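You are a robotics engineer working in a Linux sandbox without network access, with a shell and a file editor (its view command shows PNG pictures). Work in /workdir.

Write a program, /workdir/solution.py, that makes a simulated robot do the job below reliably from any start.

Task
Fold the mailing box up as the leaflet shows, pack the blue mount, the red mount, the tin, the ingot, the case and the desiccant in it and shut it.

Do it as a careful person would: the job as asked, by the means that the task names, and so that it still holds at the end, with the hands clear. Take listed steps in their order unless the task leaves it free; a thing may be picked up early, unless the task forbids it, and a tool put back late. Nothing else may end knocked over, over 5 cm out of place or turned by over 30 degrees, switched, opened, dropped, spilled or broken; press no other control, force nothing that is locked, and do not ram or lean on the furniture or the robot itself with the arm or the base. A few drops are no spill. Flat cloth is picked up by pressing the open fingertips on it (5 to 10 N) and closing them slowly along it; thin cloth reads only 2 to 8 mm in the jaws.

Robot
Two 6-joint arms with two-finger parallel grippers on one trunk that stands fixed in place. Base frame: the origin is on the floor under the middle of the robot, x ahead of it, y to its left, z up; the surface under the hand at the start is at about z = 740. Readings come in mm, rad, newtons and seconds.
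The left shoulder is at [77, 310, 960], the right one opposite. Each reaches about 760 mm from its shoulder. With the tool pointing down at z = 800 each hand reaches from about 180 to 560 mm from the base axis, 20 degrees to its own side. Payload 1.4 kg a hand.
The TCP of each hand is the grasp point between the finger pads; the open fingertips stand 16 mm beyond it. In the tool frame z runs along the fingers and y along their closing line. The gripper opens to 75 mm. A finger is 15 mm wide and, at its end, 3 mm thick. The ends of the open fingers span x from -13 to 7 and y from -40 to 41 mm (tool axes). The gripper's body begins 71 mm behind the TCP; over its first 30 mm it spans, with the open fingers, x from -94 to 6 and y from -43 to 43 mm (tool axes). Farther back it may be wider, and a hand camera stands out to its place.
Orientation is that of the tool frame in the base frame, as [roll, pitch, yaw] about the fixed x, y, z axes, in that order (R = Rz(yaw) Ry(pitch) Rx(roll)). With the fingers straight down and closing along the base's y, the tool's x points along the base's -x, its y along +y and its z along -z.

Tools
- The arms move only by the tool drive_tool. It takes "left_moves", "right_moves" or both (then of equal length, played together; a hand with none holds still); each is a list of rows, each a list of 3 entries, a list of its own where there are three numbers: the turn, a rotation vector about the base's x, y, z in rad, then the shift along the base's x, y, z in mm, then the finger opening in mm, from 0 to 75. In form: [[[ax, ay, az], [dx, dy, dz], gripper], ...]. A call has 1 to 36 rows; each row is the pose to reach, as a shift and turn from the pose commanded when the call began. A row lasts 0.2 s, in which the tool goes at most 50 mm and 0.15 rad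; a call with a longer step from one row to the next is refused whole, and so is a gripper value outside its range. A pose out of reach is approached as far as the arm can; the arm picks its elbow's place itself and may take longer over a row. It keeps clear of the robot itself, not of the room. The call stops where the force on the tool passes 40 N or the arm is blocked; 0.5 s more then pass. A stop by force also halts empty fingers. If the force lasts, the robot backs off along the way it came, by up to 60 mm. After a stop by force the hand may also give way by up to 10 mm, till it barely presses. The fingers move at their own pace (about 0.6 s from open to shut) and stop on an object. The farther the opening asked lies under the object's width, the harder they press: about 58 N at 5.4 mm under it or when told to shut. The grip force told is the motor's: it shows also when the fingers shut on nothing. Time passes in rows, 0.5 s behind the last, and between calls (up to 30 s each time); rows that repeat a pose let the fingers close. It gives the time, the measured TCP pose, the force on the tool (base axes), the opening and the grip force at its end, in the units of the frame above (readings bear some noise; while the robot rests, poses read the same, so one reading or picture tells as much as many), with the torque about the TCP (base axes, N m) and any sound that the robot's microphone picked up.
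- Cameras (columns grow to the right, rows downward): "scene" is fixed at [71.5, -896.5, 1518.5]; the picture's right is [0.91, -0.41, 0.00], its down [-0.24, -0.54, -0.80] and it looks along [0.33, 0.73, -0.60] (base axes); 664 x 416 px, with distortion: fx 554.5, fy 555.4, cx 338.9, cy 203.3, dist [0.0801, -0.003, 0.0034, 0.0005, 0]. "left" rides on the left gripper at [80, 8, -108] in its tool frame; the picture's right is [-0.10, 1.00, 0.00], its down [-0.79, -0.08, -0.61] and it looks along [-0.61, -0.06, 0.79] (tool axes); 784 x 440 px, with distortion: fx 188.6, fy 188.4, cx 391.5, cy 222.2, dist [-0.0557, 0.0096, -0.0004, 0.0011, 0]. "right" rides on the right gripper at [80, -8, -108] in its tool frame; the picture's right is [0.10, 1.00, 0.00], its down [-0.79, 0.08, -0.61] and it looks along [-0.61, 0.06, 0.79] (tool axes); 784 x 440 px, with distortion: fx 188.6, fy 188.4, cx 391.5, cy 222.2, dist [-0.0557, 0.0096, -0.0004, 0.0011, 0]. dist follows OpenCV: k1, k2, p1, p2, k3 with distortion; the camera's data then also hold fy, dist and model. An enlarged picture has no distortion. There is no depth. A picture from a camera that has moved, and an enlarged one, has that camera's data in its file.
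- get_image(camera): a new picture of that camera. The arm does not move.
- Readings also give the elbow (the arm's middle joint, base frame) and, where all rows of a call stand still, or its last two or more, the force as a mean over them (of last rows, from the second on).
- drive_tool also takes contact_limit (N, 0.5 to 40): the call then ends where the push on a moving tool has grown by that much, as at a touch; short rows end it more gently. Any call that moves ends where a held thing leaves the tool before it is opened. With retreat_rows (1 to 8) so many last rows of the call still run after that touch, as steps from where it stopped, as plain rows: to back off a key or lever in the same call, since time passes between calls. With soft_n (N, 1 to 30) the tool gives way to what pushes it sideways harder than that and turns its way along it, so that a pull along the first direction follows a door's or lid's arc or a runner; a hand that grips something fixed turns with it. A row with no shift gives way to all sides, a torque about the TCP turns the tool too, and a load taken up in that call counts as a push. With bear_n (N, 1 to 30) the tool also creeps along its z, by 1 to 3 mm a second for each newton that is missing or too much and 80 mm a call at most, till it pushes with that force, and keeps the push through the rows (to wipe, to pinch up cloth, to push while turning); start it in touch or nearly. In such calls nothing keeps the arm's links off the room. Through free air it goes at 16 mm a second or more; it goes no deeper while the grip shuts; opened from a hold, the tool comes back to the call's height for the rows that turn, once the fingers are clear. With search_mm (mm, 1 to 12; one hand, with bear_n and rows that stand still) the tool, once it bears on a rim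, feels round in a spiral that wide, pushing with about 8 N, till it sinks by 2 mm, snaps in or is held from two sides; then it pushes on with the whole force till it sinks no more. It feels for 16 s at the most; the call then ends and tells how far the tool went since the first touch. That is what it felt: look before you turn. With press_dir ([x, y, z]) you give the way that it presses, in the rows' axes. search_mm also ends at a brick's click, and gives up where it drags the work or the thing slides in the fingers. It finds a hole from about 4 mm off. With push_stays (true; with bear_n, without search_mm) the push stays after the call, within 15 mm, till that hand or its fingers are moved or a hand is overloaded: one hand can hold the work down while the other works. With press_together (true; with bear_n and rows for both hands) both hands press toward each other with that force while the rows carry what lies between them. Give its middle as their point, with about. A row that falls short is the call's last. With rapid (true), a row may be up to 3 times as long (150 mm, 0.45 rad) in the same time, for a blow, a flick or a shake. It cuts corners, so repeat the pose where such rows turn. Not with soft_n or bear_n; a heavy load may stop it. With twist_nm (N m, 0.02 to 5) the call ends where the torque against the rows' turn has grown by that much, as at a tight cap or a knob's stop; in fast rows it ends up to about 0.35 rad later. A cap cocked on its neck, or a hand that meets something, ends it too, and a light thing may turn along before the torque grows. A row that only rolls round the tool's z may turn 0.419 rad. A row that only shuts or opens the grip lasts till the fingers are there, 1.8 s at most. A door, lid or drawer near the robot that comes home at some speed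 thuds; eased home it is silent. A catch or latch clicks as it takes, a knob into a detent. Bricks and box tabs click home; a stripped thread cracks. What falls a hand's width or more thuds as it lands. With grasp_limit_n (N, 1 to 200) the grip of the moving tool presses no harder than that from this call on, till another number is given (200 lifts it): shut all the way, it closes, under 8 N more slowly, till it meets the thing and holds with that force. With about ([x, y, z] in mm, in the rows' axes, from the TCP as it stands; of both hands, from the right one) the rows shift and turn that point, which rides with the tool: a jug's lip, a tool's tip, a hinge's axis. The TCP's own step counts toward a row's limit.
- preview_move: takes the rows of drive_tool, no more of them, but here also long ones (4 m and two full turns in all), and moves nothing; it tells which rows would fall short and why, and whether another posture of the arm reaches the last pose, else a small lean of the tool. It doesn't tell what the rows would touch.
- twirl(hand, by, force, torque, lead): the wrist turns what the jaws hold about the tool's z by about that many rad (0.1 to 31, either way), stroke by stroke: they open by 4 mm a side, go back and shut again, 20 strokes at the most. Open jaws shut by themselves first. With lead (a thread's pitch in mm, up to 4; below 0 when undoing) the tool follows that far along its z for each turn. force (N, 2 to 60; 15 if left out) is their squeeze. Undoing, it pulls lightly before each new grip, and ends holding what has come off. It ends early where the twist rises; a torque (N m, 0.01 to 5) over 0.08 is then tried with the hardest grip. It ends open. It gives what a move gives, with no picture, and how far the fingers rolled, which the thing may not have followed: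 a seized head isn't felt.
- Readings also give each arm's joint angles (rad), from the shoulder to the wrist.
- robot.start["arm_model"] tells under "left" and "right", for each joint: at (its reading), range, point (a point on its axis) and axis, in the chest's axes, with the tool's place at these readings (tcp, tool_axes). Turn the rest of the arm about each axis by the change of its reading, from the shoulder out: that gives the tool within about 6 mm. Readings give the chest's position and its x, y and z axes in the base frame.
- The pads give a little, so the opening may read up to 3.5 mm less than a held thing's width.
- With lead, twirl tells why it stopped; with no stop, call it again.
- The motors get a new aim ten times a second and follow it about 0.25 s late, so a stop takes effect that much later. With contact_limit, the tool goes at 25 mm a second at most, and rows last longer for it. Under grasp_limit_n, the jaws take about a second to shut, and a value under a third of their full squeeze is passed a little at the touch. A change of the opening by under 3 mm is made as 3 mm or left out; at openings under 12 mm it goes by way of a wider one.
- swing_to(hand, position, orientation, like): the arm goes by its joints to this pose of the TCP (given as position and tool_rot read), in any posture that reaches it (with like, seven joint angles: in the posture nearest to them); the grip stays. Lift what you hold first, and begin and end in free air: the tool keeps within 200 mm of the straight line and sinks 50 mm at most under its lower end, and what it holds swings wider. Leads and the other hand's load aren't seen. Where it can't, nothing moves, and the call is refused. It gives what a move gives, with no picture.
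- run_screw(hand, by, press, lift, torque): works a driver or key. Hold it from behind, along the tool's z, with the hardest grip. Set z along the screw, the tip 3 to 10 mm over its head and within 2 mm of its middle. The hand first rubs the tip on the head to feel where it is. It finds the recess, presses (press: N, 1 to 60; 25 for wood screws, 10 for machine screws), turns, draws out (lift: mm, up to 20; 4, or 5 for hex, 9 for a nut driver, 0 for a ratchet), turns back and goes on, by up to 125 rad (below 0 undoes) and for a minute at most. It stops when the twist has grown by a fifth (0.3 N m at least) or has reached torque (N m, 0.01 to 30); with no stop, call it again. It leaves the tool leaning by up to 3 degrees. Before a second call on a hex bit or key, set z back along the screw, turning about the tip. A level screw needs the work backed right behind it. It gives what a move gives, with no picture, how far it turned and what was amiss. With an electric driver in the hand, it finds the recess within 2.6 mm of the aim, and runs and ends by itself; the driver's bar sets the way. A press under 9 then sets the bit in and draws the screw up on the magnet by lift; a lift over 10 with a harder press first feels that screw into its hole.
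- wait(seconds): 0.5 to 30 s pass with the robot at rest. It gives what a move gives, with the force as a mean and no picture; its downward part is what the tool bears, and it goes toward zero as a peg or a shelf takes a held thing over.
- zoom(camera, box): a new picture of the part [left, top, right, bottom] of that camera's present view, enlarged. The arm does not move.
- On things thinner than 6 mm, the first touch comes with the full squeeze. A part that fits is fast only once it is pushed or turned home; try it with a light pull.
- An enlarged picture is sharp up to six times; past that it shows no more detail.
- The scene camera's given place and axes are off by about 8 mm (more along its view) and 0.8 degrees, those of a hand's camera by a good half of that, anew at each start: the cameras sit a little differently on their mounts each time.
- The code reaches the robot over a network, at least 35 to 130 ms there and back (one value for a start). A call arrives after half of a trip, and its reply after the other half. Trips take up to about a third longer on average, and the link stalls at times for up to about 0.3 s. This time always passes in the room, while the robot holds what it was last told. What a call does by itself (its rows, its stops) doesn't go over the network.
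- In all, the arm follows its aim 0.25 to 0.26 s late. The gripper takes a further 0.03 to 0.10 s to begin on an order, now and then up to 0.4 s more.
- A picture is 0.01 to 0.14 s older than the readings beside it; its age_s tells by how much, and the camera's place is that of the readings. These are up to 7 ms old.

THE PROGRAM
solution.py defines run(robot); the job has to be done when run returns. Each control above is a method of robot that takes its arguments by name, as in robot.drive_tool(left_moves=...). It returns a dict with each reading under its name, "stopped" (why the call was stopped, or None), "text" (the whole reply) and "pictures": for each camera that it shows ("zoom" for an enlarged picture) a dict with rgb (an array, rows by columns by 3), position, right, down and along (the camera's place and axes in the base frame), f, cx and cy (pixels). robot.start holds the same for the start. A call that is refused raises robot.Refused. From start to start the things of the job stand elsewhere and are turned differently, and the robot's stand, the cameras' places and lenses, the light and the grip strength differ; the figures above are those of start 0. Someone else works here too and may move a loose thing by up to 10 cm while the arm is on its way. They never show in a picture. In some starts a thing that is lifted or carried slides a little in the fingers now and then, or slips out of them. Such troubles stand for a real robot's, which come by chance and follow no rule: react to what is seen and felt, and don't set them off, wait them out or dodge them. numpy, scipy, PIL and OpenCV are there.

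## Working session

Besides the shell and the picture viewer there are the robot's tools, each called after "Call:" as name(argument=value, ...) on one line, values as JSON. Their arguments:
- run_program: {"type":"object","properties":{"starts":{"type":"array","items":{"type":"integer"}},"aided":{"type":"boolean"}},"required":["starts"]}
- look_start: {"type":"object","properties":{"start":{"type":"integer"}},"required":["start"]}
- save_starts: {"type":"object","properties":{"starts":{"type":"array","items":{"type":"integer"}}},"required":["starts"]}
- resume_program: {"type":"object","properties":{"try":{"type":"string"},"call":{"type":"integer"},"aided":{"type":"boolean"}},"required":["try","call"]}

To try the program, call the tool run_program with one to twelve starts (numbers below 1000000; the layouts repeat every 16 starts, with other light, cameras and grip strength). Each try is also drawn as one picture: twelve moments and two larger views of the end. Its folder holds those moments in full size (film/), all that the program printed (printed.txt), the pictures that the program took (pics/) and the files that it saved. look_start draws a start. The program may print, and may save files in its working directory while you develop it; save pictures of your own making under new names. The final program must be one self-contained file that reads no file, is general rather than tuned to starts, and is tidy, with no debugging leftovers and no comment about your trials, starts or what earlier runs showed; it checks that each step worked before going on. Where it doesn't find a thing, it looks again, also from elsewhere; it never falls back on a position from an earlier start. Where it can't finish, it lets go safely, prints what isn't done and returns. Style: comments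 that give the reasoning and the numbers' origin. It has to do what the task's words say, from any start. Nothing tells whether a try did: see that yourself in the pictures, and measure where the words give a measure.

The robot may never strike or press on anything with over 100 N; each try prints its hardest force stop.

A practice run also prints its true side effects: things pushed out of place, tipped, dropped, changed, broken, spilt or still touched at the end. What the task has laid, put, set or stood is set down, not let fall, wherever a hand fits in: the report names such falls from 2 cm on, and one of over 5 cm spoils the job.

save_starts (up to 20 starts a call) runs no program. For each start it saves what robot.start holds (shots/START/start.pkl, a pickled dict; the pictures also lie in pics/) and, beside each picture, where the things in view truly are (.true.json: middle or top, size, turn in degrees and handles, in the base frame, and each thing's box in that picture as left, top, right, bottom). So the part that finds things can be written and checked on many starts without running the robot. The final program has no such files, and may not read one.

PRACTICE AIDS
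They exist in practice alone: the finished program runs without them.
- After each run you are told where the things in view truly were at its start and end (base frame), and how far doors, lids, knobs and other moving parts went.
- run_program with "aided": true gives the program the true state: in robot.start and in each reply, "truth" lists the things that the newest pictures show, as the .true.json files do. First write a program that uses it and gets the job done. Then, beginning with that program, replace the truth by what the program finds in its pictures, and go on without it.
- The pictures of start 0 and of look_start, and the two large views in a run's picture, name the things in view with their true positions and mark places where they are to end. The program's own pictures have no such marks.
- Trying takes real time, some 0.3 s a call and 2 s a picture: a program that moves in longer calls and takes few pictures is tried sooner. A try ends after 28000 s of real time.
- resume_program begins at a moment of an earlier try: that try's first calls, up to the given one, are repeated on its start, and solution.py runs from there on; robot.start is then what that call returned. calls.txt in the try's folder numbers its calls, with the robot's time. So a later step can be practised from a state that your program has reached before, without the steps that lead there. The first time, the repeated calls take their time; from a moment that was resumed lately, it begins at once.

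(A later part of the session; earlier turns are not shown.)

Call:
run_program(starts=[113,114,116,117,118,120,121,126], aided=true)

```text
start 113: the program ran to its end; ended at 1546 s after 955 calls; force stops 2, the hardest at 40 N; side effects: none; picture: runs/090_start113/film.png
truly, at the start (base frame, mm): mailing box middle [362.0, 145.0, 741.0], turned 48.0 degrees; blue mount middle [217.0, -164.0, 749.0], turned -102.0 degrees; mailing box inside top [361.0, 146.0, 743.0], turned 48.0 degrees; red mount middle [294.0, -301.0, 749.0], turned 141.0 degrees; tin middle [303.0, -103.0, 750.0], turned -49.0 degrees; ingot middle [486.0, -218.0, 748.0], turned 88.0 degrees; case middle [384.0, -219.0, 749.0], turned -167.0 degrees; desiccant middle [413.0, -160.0, 751.0], turned -86.0 degrees; mailing box left side middle [282.0, 55.0, 741.0], turned to 0.0 degrees (shut 90.0, open 0.0); mailing box left back ear middle [200.0, 128.0, 741.0], turned to 0.0 degrees (shut 90.0, open 0.0); mailing box left front ear middle [366.0, -19.0, 741.0], turned to -0.0 degrees (shut 90.0, open 0.0); mailing box back wall middle [279.0, 219.0, 741.0], turned to -0.0 degrees (shut 90.0, open 0.0); mailing box front wall middle [445.0, 72.0, 741.0], turned to -0.0 degrees (shut 90.0, open 0.0); mailing box left lid wing middle [124.0, 208.0, 741.0], turned to 0.0 degrees (shut 90.0, open 0.0); mailing box wall top middle [465.0, 54.0, 741.0], turned to -0.0 degrees (shut 90.0, open 0.0); mailing box inner wall middle [485.0, 36.0, 741.0], turned to -0.0 degrees (shut 90.0, open 0.0)
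truly, at the end (base frame, mm): mailing box middle [405.0, 49.0, 741.0], turned 1.0 degrees; blue mount middle [463.0, 97.0, 752.0], turned -138.0 degrees; mailing box inside top [404.0, 50.0, 743.0], turned 1.0 degrees; red mount middle [402.0, 80.0, 752.0], turned -180.0 degrees; tin middle [355.0, 87.0, 753.0], turned 138.0 degrees; ingot middle [449.0, 19.0, 751.0], turned 91.0 degrees; case middle [369.0, -245.0, 749.0], turned 100.0 degrees; desiccant middle [499.0, -193.0, 751.0], turned -88.0 degrees; mailing box lid flap middle [399.0, 326.0, 859.0], turned to 52.5 degrees (shut 90.0, open 0.0); mailing box wall top middle [406.0, -35.0, 790.0], turned to 80.8 degrees (shut 90.0, open 0.0); mailing box front wall middle [406.0, -38.0, 766.0], turned to 89.5 degrees (shut 90.0, open 0.0); mailing box inner wall middle [406.0, -31.0, 767.0], turned to 98.2 degrees (shut 90.0, open 0.0); mailing box right front ear middle [474.0, -33.0, 766.0], turned to 89.6 degrees (shut 90.0, open 0.0); mailing box left lid wing middle [308.0, 242.0, 820.0], turned to 88.6 degrees (shut 90.0, open 0.0); mailing box lid middle [400.0, 250.0, 802.0], turned to -1.5 degrees (shut 90.0, open 0.0); mailing box right lid wing middle [493.0, 246.0, 820.0], turned to 89.1 degrees (shut 90.0, open 0.0)
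truly, parts that move: mailing box left side turns from 90 (shut) to 0 (open) degrees: 0 at the start, 0 to 140.7 on the way, 89.6 at the end; mailing box left back ear turns from 90 (shut) to 0 (open) degrees: 0 at the start, -9.8 to 144.1 on the way, 83.9 at the end; mailing box left front ear turns from 90 (shut) to 0 (open) degrees: -0 at the start, -9.5 to 145.7 on the way, 89.6 at the end; mailing box back wall turns from 90 (shut) to 0 (open) degrees: -0 at the start, -1.9 to 83.8 on the way, 28.8 at the end; mailing box front wall turns from 90 (shut) to 0 (open) degrees: -0 at the start, -1.4 to 91.3 on the way, 89.5 at the end; mailing box left lid wing turns from 90 (shut) to 0 (open) degrees: 0 at the start, 0 to 151.8 on the way, 88.6 at the end; mailing box wall top turns from 90 (shut) to 0 (open) degrees: -0 at the start, -0.1 to 97.4 on the way, 80.8 at the end; mailing box inner wall turns from 90 (shut) to 0 (open) degrees: -0 at the start, -0 to 109.2 on the way, 98.2 at the end

start 114: the program ran to its end; ended at 270 s after 197 calls; force stops 3, the hardest at 40 N; side effects: none; picture: runs/090_start114/film.png
truly, at the start (base frame, mm): mailing box middle [363.0, 121.0, 741.0], turned -15.0 degrees; blue mount middle [325.0, -118.0, 749.0], turned 123.0 degrees; mailing box inside top [364.0, 123.0, 743.0], turned -15.0 degrees; red mount middle [447.0, -154.0, 749.0], turned -4.0 degrees; tin middle [226.0, -216.0, 750.0], turned -33.0 degrees; ingot middle [425.0, -288.0, 748.0], turned 118.0 degrees; case middle [521.0, -114.0, 749.0], turned 45.0 degrees; desiccant middle [522.0, -42.0, 751.0], turned 105.0 degrees; mailing box left front ear middle [217.0, 44.0, 741.0], turned to -0.0 degrees (shut 90.0,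 open 0.0); mailing box front wall middle [334.0, 14.0, 741.0], turned to -0.0 degrees (shut 90.0, open 0.0); mailing box wall top middle [327.0, -12.0, 741.0], turned to -0.0 degrees (shut 90.0, open 0.0); mailing box left side middle [247.0, 153.0, 741.0], turned to 0.0 degrees (shut 90.0, open 0.0); mailing box inner wall middle [320.0, -38.0, 741.0], turned to 0.0 degrees (shut 90.0, open 0.0); mailing box right front ear middle [450.0, -19.0, 741.0], turned to -0.0 degrees (shut 90.0, open 0.0); mailing box left back ear middle [276.0, 259.0, 741.0], turned to 0.0 degrees (shut 90.0, open 0.0); mailing box back wall middle [392.0, 228.0, 741.0], turned to -0.0 degrees (shut 90.0, open 0.0)
truly, at the end (base frame, mm): mailing box middle [363.0, 121.0, 741.0], turned -15.0 degrees; blue mount middle [325.0, -151.0, 749.0], turned 122.0 degrees; mailing box inside top [364.0, 123.0, 743.0], turned -15.0 degrees; red mount middle [447.0, -154.0, 749.0], turned -4.0 degrees; ingot middle [425.0, -288.0, 748.0], turned 118.0 degrees; case middle [497.0, -232.0, 749.0], turned 9.0 degrees; desiccant middle [511.0, -52.0, 758.0], turned 131.0 degrees; mailing box right side middle [480.0, 89.0, 741.0], turned to 0.0 degrees (shut 90.0, open 0.0); mailing box right front ear middle [450.0, -19.0, 741.0], turned to -0.0 degrees (shut 90.0, open 0.0); mailing box front wall middle [334.0, 14.0, 741.0], turned to -0.0 degrees (shut 90.0, open 0.0); mailing box wall top middle [327.0, -12.0, 741.0], turned to -0.0 degrees (shut 90.0, open 0.0); mailing box right back ear middle [508.0, 196.0, 741.0], turned to 0.0 degrees (shut 90.0, open 0.0); mailing box inner wall middle [320.0, -38.0, 741.0], turned to 0.0 degrees (shut 90.0, open 0.0); mailing box left lid wing middle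 [314.0, 362.0, 741.0], turned to 0.0 degrees (shut 90.0, open 0.0); mailing box back wall middle [392.0, 228.0, 741.0], turned to -0.0 degrees (shut 90.0, open 0.0); mailing box lid flap middle [447.0, 427.0, 741.0], turned to 0.0 degrees (shut 90.0, open 0.0)
truly, parts that move: mailing box left front ear turns from 90 (shut) to 0 (open) degrees: -0 at the start, -0 to -0 on the way, -0 at the end; mailing box front wall turns from 90 (shut) to 0 (open) degrees: -0 at the start, -0 to -0 on the way, -0 at the end; mailing box wall top turns from 90 (shut) to 0 (open) degrees: -0 at the start, -0 to -0 on the way, -0 at the end; mailing box left side turns from 90 (shut) to 0 (open) degrees: 0 at the start, 0 to 0 on the way, 0 at the end; mailing box inner wall turns from 90 (shut) to 0 (open) degrees: 0 at the start, 0 to 0 on the way, 0 at the end; mailing box right front ear turns from 90 (shut) to 0 (open) degrees: -0 at the start, -0 to -0 on the way, -0 at the end; mailing box left back ear turns from 90 (shut) to 0 (open) degrees: 0 at the start, 0 to 0 on the way, 0 at the end; mailing box back wall turns from 90 (shut) to 0 (open) degrees: -0 at the start, -0 to -0 on the way, -0 at the end

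start 116: the program ran to its end; ended at 1451 s after 838 calls; force stops 0; side effects: none; picture: runs/090_start116/film.png
truly, at the start (base frame, mm): mailing box middle [419.0, 184.0, 741.0], turned -2.0 degrees; blue mount middle [461.0, -146.0, 749.0], turned 166.0 degrees; mailing box inside top [419.0, 186.0, 743.0], turned -2.0 degrees; red mount middle [288.0, -197.0, 749.0], turned -21.0 degrees; tin middle [325.0, -74.0, 750.0], turned -45.0 degrees; ingot middle [354.0, -286.0, 748.0], turned 109.0 degrees; case middle [405.0, -58.0, 749.0], turned 0.0 degrees; desiccant middle [558.0, -107.0, 751.0], turned -88.0 degrees; mailing box left front ear middle [295.0, 76.0, 741.0], turned to -0.0 degrees (shut 90.0, open 0.0); mailing box front wall middle [415.0, 74.0, 741.0], turned to -0.0 degrees (shut 90.0, open 0.0); mailing box wall top middle [415.0, 46.0, 741.0], turned to -0.0 degrees (shut 90.0, open 0.0); mailing box left side middle [299.0, 189.0, 741.0], turned to 0.0 degrees (shut 90.0, open 0.0); mailing box inner wall middle [414.0, 20.0, 741.0], turned to 0.0 degrees (shut 90.0, open 0.0); mailing box left back ear middle [303.0, 299.0, 741.0], turned to 0.0 degrees (shut 90.0, open 0.0); mailing box right front ear middle [536.0, 68.0, 741.0], turned to -0.0 degrees (shut 90.0, open 0.0); mailing box back wall middle [423.0, 295.0, 741.0], turned to -0.0 degrees (shut 90.0, open 0.0)
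truly, at the end (base frame, mm): mailing box inside top [406.0, 57.0, 743.0], turned 2.0 degrees; mailing box back wall middle [403.0, 143.0, 766.0], turned to 87.4 degrees (shut 90.0, open 0.0); mailing box right side middle [503.0, 58.0, 766.0], turned to 89.5 degrees (shut 90.0, open 0.0); mailing box lid middle [406.0, 62.0, 787.0], turned to 94.3 degrees (shut 90.0, open 0.0); leaflet middle [783.0, 190.0, 873.0], turned -96.0 degrees; mailing box wall top middle [409.0, -29.0, 790.0], turned to 80.6 degrees (shut 90.0, open 0.0); mailing box left lid wing middle [314.0, 56.0, 768.0], turned to 89.5 degrees (shut 90.0, open 0.0); mailing box front wall middle [409.0, -32.0, 766.0], turned to 89.5 degrees (shut 90.0, open 0.0); mailing box left side middle [310.0, 52.0, 766.0], turned to 90.4 degrees (shut 90.0, open 0.0); mailing box inner wall middle [409.0, -25.0, 767.0], turned to 98.4 degrees (shut 90.0, open 0.0)
truly, parts that move: mailing box left front ear turns from 90 (shut) to 0 (open) degrees: -0 at the start, -20.5 to 146.1 on the way, 89.6 at the end; mailing box front wall turns from 90 (shut) to 0 (open) degrees: -0 at the start, -0.7 to 90.8 on the way, 89.5 at the end; mailing box wall top turns from 90 (shut) to 0 (open) degrees: -0 at the start, -0.1 to 97.8 on the way, 80.6 at the end; mailing box left side turns from 90 (shut) to 0 (open) degrees: 0 at the start, 0 to 145.1 on the way, 90.4 at the end; mailing box inner wall turns from 90 (shut) to 0 (open) degrees: 0 at the start, -0.1 to 104.9 on the way, 98.4 at the end; mailing box left back ear turns from 90 (shut) to 0 (open) degrees: 0 at the start, -20.9 to 144.3 on the way, 89.4 at the end; mailing box right front ear turns from 90 (shut) to 0 (open) degrees: -0 at the start, -27.4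 to 146.3 on the way, 89.6 at the end; mailing box back wall turns from 90 (shut) to 0 (open) degrees: -0 at the start, -2 to 90.5 on the way, 87.4 at the end

start 117: the program ran to its end; ended at 967 s after 663 calls; force stops 0; side effects: none; picture: runs/090_start117/film.png
truly, at the start (base frame, mm): mailing box middle [380.0, 240.0, 741.0], turned 16.0 degrees; blue mount middle [249.0, -110.0, 749.0], turned -25.0 degrees; mailing box inside top [380.0, 241.0, 743.0], turned 16.0 degrees; red mount middle [432.0, -36.0, 749.0], turned -152.0 degrees; tin middle [564.0, -172.0, 750.0], turned -179.0 degrees; ingot middle [459.0, -114.0, 748.0], turned -18.0 degrees; case middle [341.0, -162.0, 749.0], turned 111.0 degrees; desiccant middle [568.0, 26.0, 751.0], turned 45.0 degrees; mailing box left front ear middle [296.0, 98.0, 741.0], turned to -0.0 degrees (shut 90.0, open 0.0); mailing box left side middle [264.0, 206.0, 741.0], turned to 0.0 degrees (shut 90.0, open 0.0); mailing box front wall middle [411.0, 133.0, 741.0], turned to -0.0 degrees (shut 90.0, open 0.0); mailing box wall top middle [419.0, 107.0, 741.0], turned to -0.0 degrees (shut 90.0, open 0.0); mailing box inner wall middle [426.0, 81.0, 741.0], turned to 0.0 degrees (shut 90.0, open 0.0); mailing box left back ear middle [234.0, 312.0, 741.0], turned to 0.0 degrees (shut 90.0, open 0.0); mailing box back wall middle [349.0, 346.0, 741.0], turned to -0.0 degrees (shut 90.0, open 0.0); mailing box right front ear middle [527.0, 165.0, 741.0], turned to -0.0 degrees (shut 90.0, open 0.0)
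truly, at the end (base frame, mm): mailing box middle [359.0, 235.0, 741.0], turned 14.0 degrees; blue mount middle [353.0, -262.0, 749.0], turned -93.0 degrees; mailing box inside top [358.0, 237.0, 743.0], turned 14.0 degrees; red mount middle [451.0, -204.0, 749.0], turned -168.0 degrees; tin middle [564.0, -172.0, 750.0], turned -179.0 degrees; ingot middle [524.0, -257.0, 748.0], turned 6.0 degrees; case middle [341.0, -162.0, 749.0], turned 111.0 degrees; desiccant middle [561.0, -77.0, 751.0], turned 38.0 degrees; mailing box right lid wing middle [412.0, 475.0, 742.0], turned to 0.0 degrees (shut 90.0, open 0.0); mailing box right back ear middle [445.0, 371.0, 753.0], turned to 0.1 degrees (shut 90.0, open 0.0); mailing box lid middle [305.0, 445.0, 742.0], turned to -0.1 degrees (shut 90.0, open 0.0); mailing box lid flap middle [280.0, 543.0, 742.0], turned to 0.0 degrees (shut 90.0, open 0.0); mailing box back wall middle [331.0, 343.0, 742.0], turned to 0.1 degrees (shut 90.0, open 0.0); mailing box right side middle [473.0, 264.0, 753.0], turned to 28.9 degrees (shut 90.0, open 0.0); leaflet middle [721.0, 319.0, 873.0], turned -74.0 degrees; mailing box left lid wing middle [197.0, 421.0, 742.0], turned to 0.0 degrees (shut 90.0, open 0.0)
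truly, parts that move: mailing box left front ear turns from 90 (shut) to 0 (open) degrees: -0 at the start, -0 to 0.4 on the way, 0.4 at the end; mailing box left side turns from 90 (shut) to 0 (open) degrees: 0 at the start, 0 to 0.1 on the way, 0.1 at the end; mailing box front wall turns from 90 (shut) to 0 (open) degrees: -0 at the start, -0 to 0.3 on the way, 0.1 at the end; mailing box wall top turns from 90 (shut) to 0 (open) degrees: -0 at the start, -0 to -0 on the way, -0 at the end; mailing box inner wall turns from 90 (shut) to 0 (open) degrees: 0 at the start, 0 to 0 on the way, -0 at the end; mailing box left back ear turns from 90 (shut) to 0 (open) degrees: 0 at the start, 0 to 0.1 on the way, 0.1 at the end; mailing box back wall turns from 90 (shut) to 0 (open) degrees: -0 at the start, -0 to 0.2 on the way, 0.1 at the end; mailing box right front ear turns from 90 (shut) to 0 (open) degrees: -0 at the start, -0 to -0 on the way, 0 at the end

start 118: the program ran to its end; ended at 1291 s after 773 calls; force stops 1, the hardest at 40 N; side effects: none; picture: runs/090_start118/film.png
truly, at the start (base frame, mm): mailing box middle [342.0, 243.0, 741.0], turned -33.0 degrees; blue mount middle [241.0, -19.0, 749.0], turned -110.0 degrees; mailing box inside top [342.0, 244.0, 743.0], turned -33.0 degrees; red mount middle [312.0, -42.0, 749.0], turned 84.0 degrees; tin middle [237.0, -99.0, 750.0], turned 5.0 degrees; ingot middle [394.0, 32.0, 748.0], turned 66.0 degrees; case middle [579.0, -141.0, 749.0], turned 2.0 degrees; desiccant middle [353.0, -104.0, 751.0], turned 85.0 degrees; mailing box front wall middle [281.0, 150.0, 741.0], turned to -0.0 degrees (shut 90.0, open 0.0); mailing box right side middle [443.0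, 177.0, 741.0], turned to 0.0 degrees (shut 90.0, open 0.0); mailing box wall top middle [266.0, 127.0, 741.0], turned to -0.0 degrees (shut 90.0, open 0.0); mailing box right front ear middle [382.0, 83.0, 741.0], turned to 0.0 degrees (shut 90.0, open 0.0); mailing box inner wall middle [252.0, 104.0, 741.0], turned to -0.0 degrees (shut 90.0, open 0.0); mailing box back wall middle [402.0, 335.0, 741.0], turned to 0.0 degrees (shut 90.0, open 0.0); mailing box left side middle [240.0, 308.0, 741.0], turned to -0.0 degrees (shut 90.0, open 0.0); mailing box left front ear middle [179.0, 214.0, 741.0], turned to -0.0 degrees (shut 90.0, open 0.0)
truly, at the end (base frame, mm): mailing box middle [404.0, 74.0, 741.0], turned 1.0 degrees; blue mount middle [451.0, -234.0, 749.0], turned -176.0 degrees; mailing box inside top [404.0, 76.0, 743.0], turned 1.0 degrees; red mount middle [331.0, -193.0, 749.0], turned 60.0 degrees; tin middle [237.0, -99.0, 750.0], turned 5.0 degrees; ingot middle [490.0, -168.0, 748.0], turned -72.0 degrees; case middle [579.0, -141.0, 749.0], turned 2.0 degrees; desiccant middle [417.0, -153.0, 751.0], turned 78.0 degrees; mailing box right lid wing middle [511.0, 281.0, 801.0], turned to 0.9 degrees (shut 90.0, open 0.0); mailing box lid flap middle [400.0, 368.0, 843.0], turned to 0.1 degrees (shut 90.0, open 0.0); mailing box lid middle [401.0, 277.0, 799.0], turned to -1.8 degrees (shut 90.0, open 0.0); mailing box right back ear middle [473.0, 161.0, 766.0], turned to 84.5 degrees (shut 90.0, open 0.0); mailing box back wall middle [402.0, 182.0, 753.0], turned to 27.5 degrees (shut 90.0, open 0.0); leaflet middle [709.0, 405.0, 873.0], turned -98.0 degrees; mailing box left lid wing middle [290.0, 278.0, 801.0], turned to 0.6 degrees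 (shut 90.0, open 0.0); mailing box left back ear middle [333.0, 159.0, 765.0], turned to 86.1 degrees (shut 90.0, open 0.0)
truly, parts that move: mailing box front wall turns from 90 (shut) to 0 (open) degrees: -0 at the start, -0.2 to 91.1 on the way, 89.5 at the end; mailing box right side turns from 90 (shut) to 0 (open) degrees: 0 at the start, 0 to 147.7 on the way, 88.7 at the end; mailing box wall top turns from 90 (shut) to 0 (open) degrees: -0 at the start, -0.1 to 98.1 on the way, 80.2 at the end; mailing box right front ear turns from 90 (shut) to 0 (open) degrees: 0 at the start, -27.8 to 145.5 on the way, 89.6 at the end; mailing box inner wall turns from 90 (shut) to 0 (open) degrees: -0 at the start, -0 to 109.7 on the way, 98.9 at the end; mailing box back wall turns from 90 (shut) to 0 (open) degrees: 0 at the start, -1.9 to 77.3 on the way, 27.5 at the end; mailing box left side turns from 90 (shut) to 0 (open) degrees: -0 at the start, -0 to 144.6 on the way, 90.9 at the end; mailing box left front ear turns from 90 (shut) to 0 (open) degrees: -0 at the start, -19.1 to 145.9 on the way, 89.6 at the end

start 120: the program ran to its end; ended at 1258 s after 765 calls; force stops 1, the hardest at 40 N; side effects: none; picture: runs/090_start120/film.png
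truly, at the start (base frame, mm): mailing box middle [442.0, 260.0, 741.0], turned 6.0 degrees; blue mount middle [461.0, -214.0, 749.0], turned -122.0 degrees; mailing box inside top [442.0, 261.0, 743.0], turned 6.0 degrees; red mount middle [297.0, -22.0, 749.0], turned 44.0 degrees; tin middle [362.0, -301.0, 750.0], turned 99.0 degrees; ingot middle [477.0, 10.0, 748.0], turned -9.0 degrees; case middle [476.0, -122.0, 749.0], turned 105.0 degrees; desiccant middle [613.0, -97.0, 751.0], turned -170.0 degrees; mailing box left front ear middle [334.0, 135.0, 741.0], turned to -0.0 degrees (shut 90.0, open 0.0); mailing box left side middle [322.0, 247.0, 741.0], turned to 0.0 degrees (shut 90.0, open 0.0); mailing box front wall middle [453.0, 149.0, 741.0], turned to -0.0 degrees (shut 90.0, open 0.0); mailing box wall top middle [456.0, 122.0, 741.0], turned to -0.0 degrees (shut 90.0, open 0.0); mailing box inner wall middle [459.0, 95.0, 741.0], turned to 0.0 degrees (shut 90.0, open 0.0); mailing box left back ear middle [311.0, 357.0, 741.0], turned to 0.0 degrees (shut 90.0, open 0.0); mailing box right front ear middle [573.0, 160.0, 741.0], turned to -0.0 degrees (shut 90.0, open 0.0); mailing box back wall middle [431.0, 370.0, 741.0], turned to -0.0 degrees (shut 90.0, open 0.0)
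truly, at the end (base frame, mm): mailing box middle [424.0, 75.0, 741.0], turned 1.0 degrees; blue mount middle [461.0, -214.0, 749.0], turned -122.0 degrees; mailing box inside top [424.0, 77.0, 743.0], turned 1.0 degrees; red mount middle [333.0, -157.0, 749.0], turned 13.0 degrees; tin middle [362.0, -301.0, 750.0], turned 99.0 degrees; ingot middle [459.0, -303.0, 748.0], turned -91.0 degrees; case middle [515.0, -199.0, 749.0], turned 111.0 degrees; desiccant middle [613.0, -97.0, 751.0], turned -170.0 degrees; mailing box right lid wing middle [530.0, 276.0, 814.0], turned to 0.9 degrees (shut 90.0, open 0.0); mailing box lid flap middle [418.0, 356.0, 867.0], turned to 0.0 degrees (shut 90.0, open 0.0); mailing box lid middle [420.0, 271.0, 812.0], turned to -0.6 degrees (shut 90.0, open 0.0); mailing box right back ear middle [492.0, 163.0, 766.0], turned to 84.0 degrees (shut 90.0, open 0.0); mailing box back wall middle [422.0, 182.0, 755.0], turned to 33.4 degrees (shut 90.0, open 0.0); mailing box left lid wing middle [309.0, 271.0, 814.0], turned to 0.5 degrees (shut 90.0, open 0.0); leaflet middle [740.0, 248.0, 873.0], turned -83.0 degrees; mailing box left back ear middle [353.0, 159.0, 765.0], turned to 86.3 degrees (shut 90.0, open 0.0)
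truly, parts that move: mailing box left front ear turns from 90 (shut) to 0 (open) degrees: -0 at the start, -17.9 to 146.3 on the way, 89.6 at the end; mailing box left side turns from 90 (shut) to 0 (open) degrees: 0 at the start, 0 to 144.1 on the way, 90.7 at the end; mailing box front wall turns from 90 (shut) to 0 (open) degrees: -0 at the start, -1.5 to 91.6 on the way, 89.5 at the end; mailing box wall top turns from 90 (shut) to 0 (open) degrees: -0 at the start, -0.1 to 98 on the way, 80.5 at the end; mailing box inner wall turns from 90 (shut) to 0 (open) degrees: 0 at the start, 0 to 109.8 on the way, 98.5 at the end; mailing box left back ear turns from 90 (shut) to 0 (open) degrees: 0 at the start, -18.2 to 143.7 on the way, 86.3 at the end; mailing box right front ear turns from 90 (shut) to 0 (open) degrees: -0 at the start, -24.7 to 144.4 on the way, 89.6 at the end; mailing box back wall turns from 90 (shut) to 0 (open) degrees: -0 at the start, -2 to 83.6 on the way, 33.4 at the end

start 121: the program ran to its end; ended at 1864 s after 1143 calls; force stops 1, the hardest at 40 N; side effects: rt red was dropped, not set down; red mount was let fall 6 cm into its place; picture: runs/090_start121/film.png
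truly, at the start (base frame, mm): mailing box middle [374.0, 107.0, 741.0], turned 7.0 degrees; blue mount middle [214.0, -106.0, 749.0], turned -132.0 degrees; mailing box inside top [374.0, 108.0, 743.0], turned 7.0 degrees; red mount middle [280.0, -233.0, 749.0], turned -51.0 degrees; tin middle [245.0, -393.0, 750.0], turned -86.0 degrees; ingot middle [358.0, -252.0, 748.0], turned -137.0 degrees; case middle [380.0, -375.0, 749.0], turned 18.0 degrees; desiccant middle [428.0, -286.0, 751.0], turned 56.0 degrees; mailing box left front ear middle [269.0, -20.0, 741.0], turned to -0.0 degrees (shut 90.0, open 0.0); mailing box left side middle [255.0, 92.0, 741.0], turned to 0.0 degrees (shut 90.0, open 0.0); mailing box front wall middle [388.0, -3.0, 741.0], turned to -0.0 degrees (shut 90.0, open 0.0); mailing box wall top middle [391.0, -30.0, 741.0], turned to -0.0 degrees (shut 90.0, open 0.0); mailing box inner wall middle [395.0, -57.0, 741.0], turned to 0.0 degrees (shut 90.0, open 0.0); mailing box left back ear middle [241.0, 201.0, 741.0], turned to 0.0 degrees (shut 90.0, open 0.0); mailing box right front ear middle [508.0, 10.0, 741.0], turned to -0.0 degrees (shut 90.0, open 0.0); mailing box back wall middle [360.0, 217.0, 741.0], turned to -0.0 degrees (shut 90.0, open 0.0)
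truly, at the end (base frame, mm): mailing box middle [389.0, 44.0, 741.0], turned 0.0 degrees; blue mount middle [444.0, 85.0, 752.0], turned -64.0 degrees; mailing box inside top [389.0, 45.0, 743.0], turned 0.0 degrees; red mount middle [395.0, -94.0, 749.0], turned 43.0 degrees; tin middle [245.0, -393.0, 750.0], turned -86.0 degrees; ingot middle [358.0, -252.0, 748.0], turned -137.0 degrees; case middle [380.0, -375.0, 749.0], turned 18.0 degrees; desiccant middle [428.0, -286.0, 751.0], turned 56.0 degrees; mailing box wall top middle [390.0, -40.0, 790.0], turned to 79.9 degrees (shut 90.0, open 0.0); mailing box lid flap middle [387.0, 320.0, 860.0], turned to 53.1 degrees (shut 90.0, open 0.0); mailing box right front ear middle [458.0, -39.0, 766.0], turned to 89.6 degrees (shut 90.0, open 0.0); mailing box inner wall middle [390.0, -36.0, 767.0], turned to 99.1 degrees (shut 90.0, open 0.0); mailing box front wall middle [390.0, -43.0, 766.0], turned to 89.5 degrees (shut 90.0, open 0.0); mailing box right side middle [486.0, 44.0, 766.0], turned to 88.7 degrees (shut 90.0, open 0.0); mailing box right back ear middle [459.0, 130.0, 766.0], turned to 83.8 degrees (shut 90.0, open 0.0); mailing box left side middle [293.0, 43.0, 766.0], turned to 90.7 degrees (shut 90.0, open 0.0)
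truly, parts that move: mailing box left front ear turns from 90 (shut) to 0 (open) degrees: -0 at the start, -21 to 146.3 on the way, 89.6 at the end; mailing box left side turns from 90 (shut) to 0 (open) degrees: 0 at the start, 0 to 145.3 on the way, 90.7 at the end; mailing box front wall turns from 90 (shut) to 0 (open) degrees: -0 at the start, -1.1 to 91 on the way, 89.5 at the end; mailing box wall top turns from 90 (shut) to 0 (open) degrees: -0 at the start, -0.1 to 98 on the way, 79.9 at the end; mailing box inner wall turns from 90 (shut) to 0 (open) degrees: 0 at the start, 0 to 109.7 on the way, 99.1 at the end; mailing box left back ear turns from 90 (shut) to 0 (open) degrees: 0 at the start, -21.4 to 143.4 on the way, 85.9 at the end; mailing box right front ear turns from 90 (shut) to 0 (open) degrees: -0 at the start, -26.7 to 144.1 on the way, 89.6 at the end; mailing box back wall turns from 90 (shut) to 0 (open) degrees: -0 at the start, -2 to 83.9 on the way, 28.9 at the end

start 126: the program ran to its end; ended at 1591 s after 934 calls; force stops 0; side effects: none; picture: runs/090_start126/film.png
truly, at the start (base frame, mm): mailing box middle [496.0, 235.0, 741.0], turned -31.0 degrees; blue mount middle [510.0, -25.0, 749.0], turned -134.0 degrees; mailing box inside top [496.0, 236.0, 743.0], turned -31.0 degrees; red mount middle [560.0, -333.0, 749.0], turned 117.0 degrees; tin middle [453.0, -270.0, 750.0], turned -53.0 degrees; ingot middle [656.0, -184.0, 748.0], turned 14.0 degrees; case middle [621.0, -110.0, 749.0], turned 127.0 degrees; desiccant middle [366.0, -188.0, 751.0], turned 14.0 degrees; mailing box inner wall middle [412.0, 93.0, 741.0], turned to 0.0 degrees (shut 90.0, open 0.0); mailing box left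 front ear middle [335.0, 199.0, 741.0], turned to -0.0 degrees (shut 90.0, open 0.0); mailing box wall top middle [425.0, 116.0, 741.0], turned to -0.0 degrees (shut 90.0, open 0.0); mailing box front wall middle [439.0, 139.0, 741.0], turned to -0.0 degrees (shut 90.0, open 0.0); mailing box right front ear middle [542.0, 77.0, 741.0], turned to -0.0 degrees (shut 90.0, open 0.0); mailing box left side middle [392.0, 296.0, 741.0], turned to 0.0 degrees (shut 90.0, open 0.0); mailing box right side middle [600.0, 173.0, 741.0], turned to 0.0 degrees (shut 90.0, open 0.0)
truly, at the end (base frame, mm): mailing box inside top [399.0, 45.0, 743.0], turned 1.0 degrees; mailing box back wall middle [398.0, 131.0, 766.0], turned to 87.5 degrees (shut 90.0, open 0.0); mailing box right side middle [496.0, 44.0, 766.0], turned to 89.6 degrees (shut 90.0, open 0.0); mailing box lid middle [399.0, 50.0, 787.0], turned to 94.6 degrees (shut 90.0, open 0.0); mailing box wall top middle [400.0, -40.0, 790.0], turned to 81.1 degrees (shut 90.0, open 0.0); mailing box left lid wing middle [307.0, 47.0, 768.0], turned to 87.9 degrees (shut 90.0, open 0.0); mailing box front wall middle [400.0, -43.0, 766.0], turned to 89.5 degrees (shut 90.0, open 0.0); mailing box inner wall middle [400.0, -36.0, 767.0], turned to 97.9 degrees (shut 90.0, open 0.0); mailing box left side middle [303.0, 42.0, 766.0], turned to 90.1 degrees (shut 90.0, open 0.0); leaflet middle [852.0, 91.0, 873.0], turned -92.0 degrees
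truly, parts that move: mailing box inner wall turns from 90 (shut) to 0 (open) degrees: 0 at the start, 0 to 109.6 on the way, 97.9 at the end; mailing box left front ear turns from 90 (shut) to 0 (open) degrees: -0 at the start, -22 to 145.9 on the way, 89.6 at the end; mailing box wall top turns from 90 (shut) to 0 (open) degrees: -0 at the start, -0.1 to 98 on the way, 81.1 at the end; mailing box front wall turns from 90 (shut) to 0 (open) degrees: -0 at the start, -0.9 to 90.9 on the way, 89.5 at the end; mailing box right front ear turns from 90 (shut) to 0 (open) degrees: -0 at the start, -24 to 146 on the way, 89.6 at the end; mailing box left side turns from 90 (shut) to 0 (open) degrees: 0 at the start, 0 to 145.7 on the way, 90.1 at the end; mailing box right side turns from 90 (shut) to 0 (open) degrees: 0 at the start, 0 to 146.4 on the way, 89.6 at the end; mailing box left back ear turns from 90 (shut) to 0 (open) degrees: 0 at the start, -22.3 to 144.5 on the way, 89.4 at the end
```

```bash
cd /workdir && ls && ls runs 2>/dev/null | tail -12; cat dev/lg.sh; wc -l src/*.py
```

```text
dev
old
pics
runs
shots
solution.py
src
start0
tmp
086_start0
087_start0
088_start0
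089_start0
090_start113
090_start114
090_start116
090_start117
090_start118
090_start120
090_start121
090_start126
#!/bin/bash
# lg.sh RUN [from-step] [width]
for r in /workdir/runs/$1*; do echo "== $(basename $r)"; grep -v '\]     ' $r/log.txt | sed -n "/STEP ${2:-}/,\$p" | sed 's/look:[0-9]*[a-z_<>]* //; s/np.float64//g; s/ 0\.[0-9]s$//; s/array//g; s/  */ /g' | cut -c1-${3:-190}; done
  373 src/a_core.py
  142 src/b_box.py
  158 src/c_sight.py
  132 src/d_things.py
  246 src/e_job.py
  209 src/f_carry.py
  238 src/g_fold.py
  330 src/h_steps.py
   30 src/z_run.py
 1858 total
```

```bash
cd /workdir && cat src/a_core.py
```

```text
import contextlib
import itertools

import cv2
import numpy as np
from scipy.spatial.transform import Rotation

# Units: mm, N and degrees; only joint angles and rotation vectors are in rad. Poses are 4 x 4.
X, Y, Z = np.eye(3)
TABLE = 740.0
TIP = np.array([-1.0, 0.0, 16.0])  # middle of the fingertips, in the tool frame


class Failed(Exception):
    """A step did not do what it should."""


# ---------------------------------------------------------------- geometry

def sin(degrees):
    return np.sin(np.radians(degrees))


def cos(degrees):
    return np.cos(np.radians(degrees))


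def unit(v):
    return v / np.linalg.norm(v, axis=-1, keepdims=True)


def spin(vector):
    """The matrix of a rotation vector."""
    return cv2.Rodrigues(np.asarray(vector, float))[0]


def spin_of(R):
    return Rotation.from_matrix(R).as_rotvec()


def turn(axis, degrees):
    return spin(np.radians(degrees) * np.asarray(axis, float))


def rigid(R=None, p=(0, 0, 0)):
    M = np.eye(4)
    if R is not None:
        M[:3, :3] = R
    M[:3, 3] = p
    return M


def shift(x, y, z):
    return rigid(None, (x, y, z))


def about(point, R):
    return rigid(R, point - R @ point)


def inv(M):
    return rigid(M[:3, :3].T, -M[:3, :3].T @ M[:3, 3])


def apply(M, points):
    return np.asarray(points, float) @ M[:3, :3].T + M[:3, 3]


def nudge(six):
    """A small pose change from three turns (degrees) and three shifts."""
    return rigid(spin(np.radians(six[:3])), six[3:6])


def nudge_of(M):
    return np.r_[np.degrees(spin_of(M[:3, :3])), M[:3, 3]]


def on_table(x, y, yaw=0.0):
    return rigid(turn(Z, yaw), (x, y, TABLE))


def heading(v):
    return np.degrees(np.arctan2(v[1], v[0]))


def wrap(degrees, period=360):
    return (degrees + period / 2) % period - period / 2


def pointing(along, x_axis):
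    """The tool's orientation from the direction of its fingers and of its x axis."""
    return np.column_stack([x_axis, np.cross(along, x_axis), along])


def upright(camera_side, lean=0.0, lean_side=0.0):
    """Fingers down and the camera toward one heading, then the wrist leant toward another."""
    down = pointing(-Z, np.array([cos(camera_side), sin(camera_side), 0]))
    return turn([-sin(lean_side), cos(lean_side), 0], lean) @ down


def put(R, place, point=TIP):
    """The tool pose that has this orientation and brings a point of the tool to a place."""
    return rigid(R, np.asarray(place, float) - R @ point)


def finger(offset):
    """The tip of the finger that stands this far along the closing line."""
    return TIP + offset * Y


def between(A, B, t, point=TIP):
    R = spin(t * spin_of(B[:3, :3] @ A[:3, :3].T)) @ A[:3, :3]
    return put(R, (1 - t) * apply(A, point) + t * apply(B, point), point)


def gap(A, B):
    """How far two poses lie apart, in mm and in rad."""
    return np.linalg.norm(B[:3, 3] - A[:3, 3]), np.linalg.norm(spin_of(B[:3, :3] @ A[:3, :3].T))


# ---------------------------------------------------------------- the arms

JOINTS = [0, 1, 3, 4, 5, 6]  # the third of the seven listed joints does not move
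# Joint stiffness in N m/rad, from how far the tool trails its command under a known force.
STIFFNESS = np.array([80.0, 80.0, 80.0, 10.0, 10.0, 10.0])
# Mean and spread of `Arm.errors` on this make of arm, measured with the hand cameras.
USUAL_ERRORS = np.r_[np.zeros(6), 0.04, 0.07, 0.45, 0.75, 0, -1.2, np.zeros(10)]
ERROR_SPREAD = np.r_[0.7, 1, 1, 2, 2, 2, 0.05, 0.08, 0.15, 0.25, 0.3, 0.5, 0.1, 14, 6, 5, [0.4] * 3, [5] * 3]
PLAY = np.radians(0.12)  # the first joint trails its reading by this much


def camera_pose(picture):
    axes = np.array([picture['right'], picture['down'], picture['along']]).T
    return rigid(Rotation.from_matrix(axes).as_matrix(), picture['position'])


class Arm:
    """One arm: its kinematics, its errors and the command that it was last given.

    The readings lie some degrees off the truth. `errors` holds what explains that: the offsets
    of the six joints, the sag of four of them per N m, and small shifts of the arm's base and
    of its camera. All poses that go in or out are true ones.
    """

    def __init__(self, name, start):
        model = start['arm_model'][name]
        chest = rigid(None, (0, 0, round(start['chest position'][2])))
        self.name = name
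        self.zero = np.array(model['at'])[JOINTS]
        self.low, self.high = np.array(model['range'])[JOINTS].T
        self.points = apply(chest, model['point'])[JOINTS]
        self.axes = unit(np.array(model['axis'])[JOINTS])
        self.tool = chest @ rigid(Rotation.from_matrix(np.array(model['tool_axes']).T).as_matrix(),
                                  model['tcp'])
        self.errors = USUAL_ERRORS.copy()
        self.joints = self.zero
        self.opening = start[name + '_opening']  # the opening last asked for
        self.read(start)
        self.mount = inv(self.reading) @ camera_pose(start['pictures'][name])
        self.bias = np.zeros(6)  # how far the joints' commands lie beyond their aim
        self.give_in()
        self.unsure = False  # whether the command is known only roughly

    def read(self, reply):
        R = Rotation.from_euler('xyz', reply[self.name + '_tool_rot']).as_matrix()
        self.reading = rigid(R, reply[self.name + '_position'])
        joints = np.array(reply[self.name + '_joint angles'])[JOINTS]
        joints[0] = np.clip(self.joints[0], joints[0] - PLAY, joints[0] + PLAY)
        self.joints = joints
        self.width = reply[self.name + '_opening']

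    def give_in(self):
        """After a move that fell short, the aim lies about where the tool is."""
        self.command = self.chain(self.joints + self.bias)[0] if self.bias.any() else self.reading
        self.aim, self.unsure = self.joints, True

    def chain(self, q):
        """The tool pose that these joint angles give, with each joint's point and axis."""
        M, points, axes = np.eye(4), [], []
        for point, axis, angle in zip(self.points, self.axes, q - self.zero):
            points.append(apply(M, point))
            axes.append(M[:3, :3] @ axis)
            M = M @ about(point, spin(axis * angle))
        return M @ self.tool, np.array(points), np.array(axes)

    def bend(self, q, errors):
        """What the true joint angles have over their readings."""
        M, points, axes = self.chain(q)
        # Rough masses in kg of upper arm, forearm, wrist and hand, and the joints that bear each.
        loads = ((1.5, points[1:3].mean(0), 2), (1.0, points[2:4].mean(0), 3),
                 (0.4, points[4], 4), (0.9, apply(M, (-44, 0, -100)), 6))
        torque = np.zeros(6)
        for mass, place, n in loads:
            torque[:n] -= 9.81e-3 * mass * (np.cross(axes[:n], place - points[:n]))[:, 2]
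        return np.radians(errors[:6] + np.r_[0, errors[6:10], 0] * torque)

    def pose(self, q=None, errors=None):
        """The true pose of the tool at these readings, by default the present ones."""
        q = self.joints if q is None else q
        errors = self.errors if errors is None else errors
        base = rigid(None, self.points[1])
        return base @ nudge(errors[10:16]) @ inv(base) @ self.chain(q + self.bend(q, errors))[0]

    def eye(self, q=None, errors=None):
        errors = self.errors if errors is None else errors
        return self.pose(q, errors) @ self.mount @ nudge(errors[16:])

    def solve(self, goal, q=None):
        """The readings that bring the tool to a true pose, and by how many mm they miss it.

        At a joint's end the fingertips' place goes before the tool's direction: a turn of 1 rad
        counts as 100 mm.
        """
        if q is None:  # elbow up, facing the goal
            facing = heading(goal[:3, 3] - self.points[0])
            roll = wrap(facing + 180 - heading(goal[:3, 0]))
            q = np.radians([facing * self.axes[0, 2], 45, 75, 60, 90, roll * self.axes[0, 2]])
        low, high = self.low + 0.015, self.high - 0.015
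        q = np.clip(q, low, high)
        base = rigid(None, self.points[1])
        goal = base @ inv(nudge(self.errors[10:16])) @ inv(base) @ goal
        bend, step = self.bend(q, self.errors), np.zeros(6)
        for _ in range(40):
            if np.abs(step).max() > 0.02:
                bend = self.bend(q, self.errors)
            M, points, axes = self.chain(q + bend)
            tip = apply(M, TIP)
            miss = np.r_[apply(goal, TIP) - tip, 100 * spin_of(goal[:3, :3] @ M[:3, :3].T)]
            J = np.vstack([np.cross(axes, tip - points).T, 100 * axes.T])
            pull = J.T @ miss
            J[:, ((q <= low) & (pull < 0)) | ((q >= high) & (pull > 0))] = 0
            step = np.linalg.solve(J.T @ J + 20 * np.eye(6), J.T @ miss)
            if np.abs(step).max() < 2e-4:
                break
            q = np.clip(q + step * min(1, 0.4 / np.abs(step).max()), low, high)
        return q, np.linalg.norm(miss)

    def spring(self, q, force, point):
        """How far the joints' commands have to lie beyond q to push with this force."""
        M, points, axes = self.chain(q)
        return np.cross(axes, apply(M, point) - points) @ force / 1000 / STIFFNESS

    def margin(self, q):
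        return np.degrees(min((q - self.low).min(), (self.high - q).min()))


def lines_with(words, reply):
    return ''.join(line for line in reply['text'].splitlines() if words in line)


class Rig:
    """The robot, moved by true poses. Those of `move` are given in the frame `self.frame`."""

    def __init__(self, robot):
        self.robot = robot
        self.left, self.right = Arm('left', robot.start), Arm('right', robot.start)
        self.frame = np.eye(4)
        self.heard = ''

    def call(self, name, **arguments):
        try:
            reply = getattr(self.robot, name)(**arguments)
        except self.robot.Refused as refusal:
            raise Failed(f'{name} was refused: {refusal}') from None
        if 'left_position' in reply:
            self.left.read(reply)
            self.right.read(reply)
        self.heard += lines_with('heard', reply)
        return reply

    def wait(self, seconds):
        self.call('wait', seconds=seconds)

    def play(self, arm, rows, **options):
        """Drives through rows of (joint aim, joint bias, opening)."""
        for first in range(0, len(rows), 36):
            moves, start = [], arm.command
            for arm.aim, arm.bias, arm.opening in rows[first:first + 36]:
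                arm.command = arm.chain(np.clip(arm.aim + arm.bias, arm.low + 0.01, arm.high - 0.01))[0]
                moves.append([spin_of(arm.command[:3, :3] @ start[:3, :3].T).tolist(),
                              (arm.command[:3, 3] - start[:3, 3]).tolist(),
                              float(np.clip(arm.opening, 0, 75))])
            reply = self.call('drive_tool', **{arm.name + '_moves': moves}, **options)
            trouble = reply['stopped'] or lines_with('hand out of reach', reply)
            if trouble:
                arm.bias = arm.bias * (not reply['stopped'])  # a stop ends the push as well
                arm.give_in()
                self.left.unsure = self.right.unsure = True
                raise Failed(trouble)

    @staticmethod
    def rows(arm, knots, mm, rad):
        """Cuts the way between knots of (aim, bias, opening) into rows of at most mm and rad."""
        rows = []
        for a, b in zip(knots, knots[1:]):
            far, angle = gap(arm.chain(a[0] + a[1])[0], arm.chain(b[0] + b[1])[0])
            n = int(max(far / mm, angle / rad)) + 1
            rows += [[u + (v - u) * (i + 1) / n for u, v in zip(a, b)] for i in range(n)]
        return rows

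    def move(self, arm, poses, opening=None, push=None, point=TIP, mm=35, rad=0.12, rest=0,
             slack=20, **options):
        """Leads the fingertips along straight lines through one pose or several.

        The joints are soft, so a force is made by commanding beyond the pose: `push` is that
        force at `point`. It and `opening` are one for all poses or a list with one for each.
        """
        poses = poses if isinstance(poses, list) else [poses]
        pushes = push if isinstance(push, list) else [push] * len(poses)
        openings = opening if isinstance(opening, list) else [opening] * len(poses)
        at_once = opening is not None and not isinstance(opening, list)
        knots = [(arm.aim, arm.bias, opening if at_once else arm.opening)]
        here = arm.pose(arm.aim)
        for pose, force, width in zip(poses, pushes, openings):
            goal, (q, bias, was) = self.frame @ pose, knots[-1]
            far, angle = gap(here, goal)
            n = int(max(far / mm, angle / rad)) + 1
            force = np.zeros(3) if force is None else self.frame[:3, :3] @ np.array(force, float)
            for t in np.arange(1, n + 1) / n:
                q, miss = arm.solve(between(here, goal, t, point), q)
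                if miss > slack:
                    raise Failed(f'a pose is out of the {arm.name} arm\'s reach')
                knots.append((q, (1 - t) * bias + t * arm.spring(q, force, point),
                              was if width is None else was + t * (width - was)))
            here = goal
        rows = self.rows(arm, knots, min(1.2 * mm, 46), min(1.2 * rad, 0.14))
        self.play(arm, rows + rows[-1:] * rest, **options)

    def steer(self, arm, pose, times=1):
        """Brings the tool to a pose against an unknown load: what it lacks is added to the command."""
        for _ in range(times):
            q = arm.solve(self.frame @ pose, arm.aim)[0]
            bias = arm.bias + arm.aim - arm.joints
            self.play(arm, self.rows(arm, [(arm.aim, arm.bias, arm.opening), (q, bias, arm.opening)],
                                     6, 0.05))

    def grip(self, arm, opening, rest=2, **options):
        self.play(arm, [(arm.aim, arm.bias, opening)] * (1 + rest), **options)

    def swing(self, arm, goal, opening=None):
        """Goes through free air to a pose of the base frame, by the joints, so that none wraps."""
        q, miss = arm.solve(goal)
        if miss > 60:
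            raise Failed(f'a pose is out of the {arm.name} arm\'s reach')
        opening = arm.opening if opening is None else opening
        start, knots = arm.aim, [(arm.aim, arm.bias, opening)]
        floor = min(apply(arm.pose(start), TIP)[2], apply(goal, TIP)[2])
        n = int(np.abs(q - start).max() / 0.1) + 1
        for t in np.arange(1, n + 1) / n:
            way = start + t * (q - start)
            pose = arm.pose(way)
            dip = floor - apply(pose, TIP)[2]
            if dip > 2:
                way = arm.solve(shift(0, 0, dip) @ pose, way)[0]
            knots.append((way, np.zeros(6), opening))
        self.play(arm, self.rows(arm, knots, 44, 0.135))

    def recover(self, arm):
        """Rows count from the last command, which is not known after a stop: this sets it anew."""
        arm.bias = np.zeros(6)
        arm.give_in()
        with contextlib.suppress(Failed):
            reply = self.call('swing_to', hand=arm.name, position=arm.command[:3, 3].tolist(),
                              orientation=Rotation.from_matrix(arm.command[:3, :3]).as_euler('xyz').tolist(),
                              like=np.insert(arm.aim, 2, 0).tolist())
            arm.unsure = bool(reply['stopped'])

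    def where(self, arm):
        """The true pose of the tool in `self.frame`."""
        return inv(self.frame) @ arm.pose()

    def tip(self, arm, point=TIP):
        return apply(self.where(arm), point)
```

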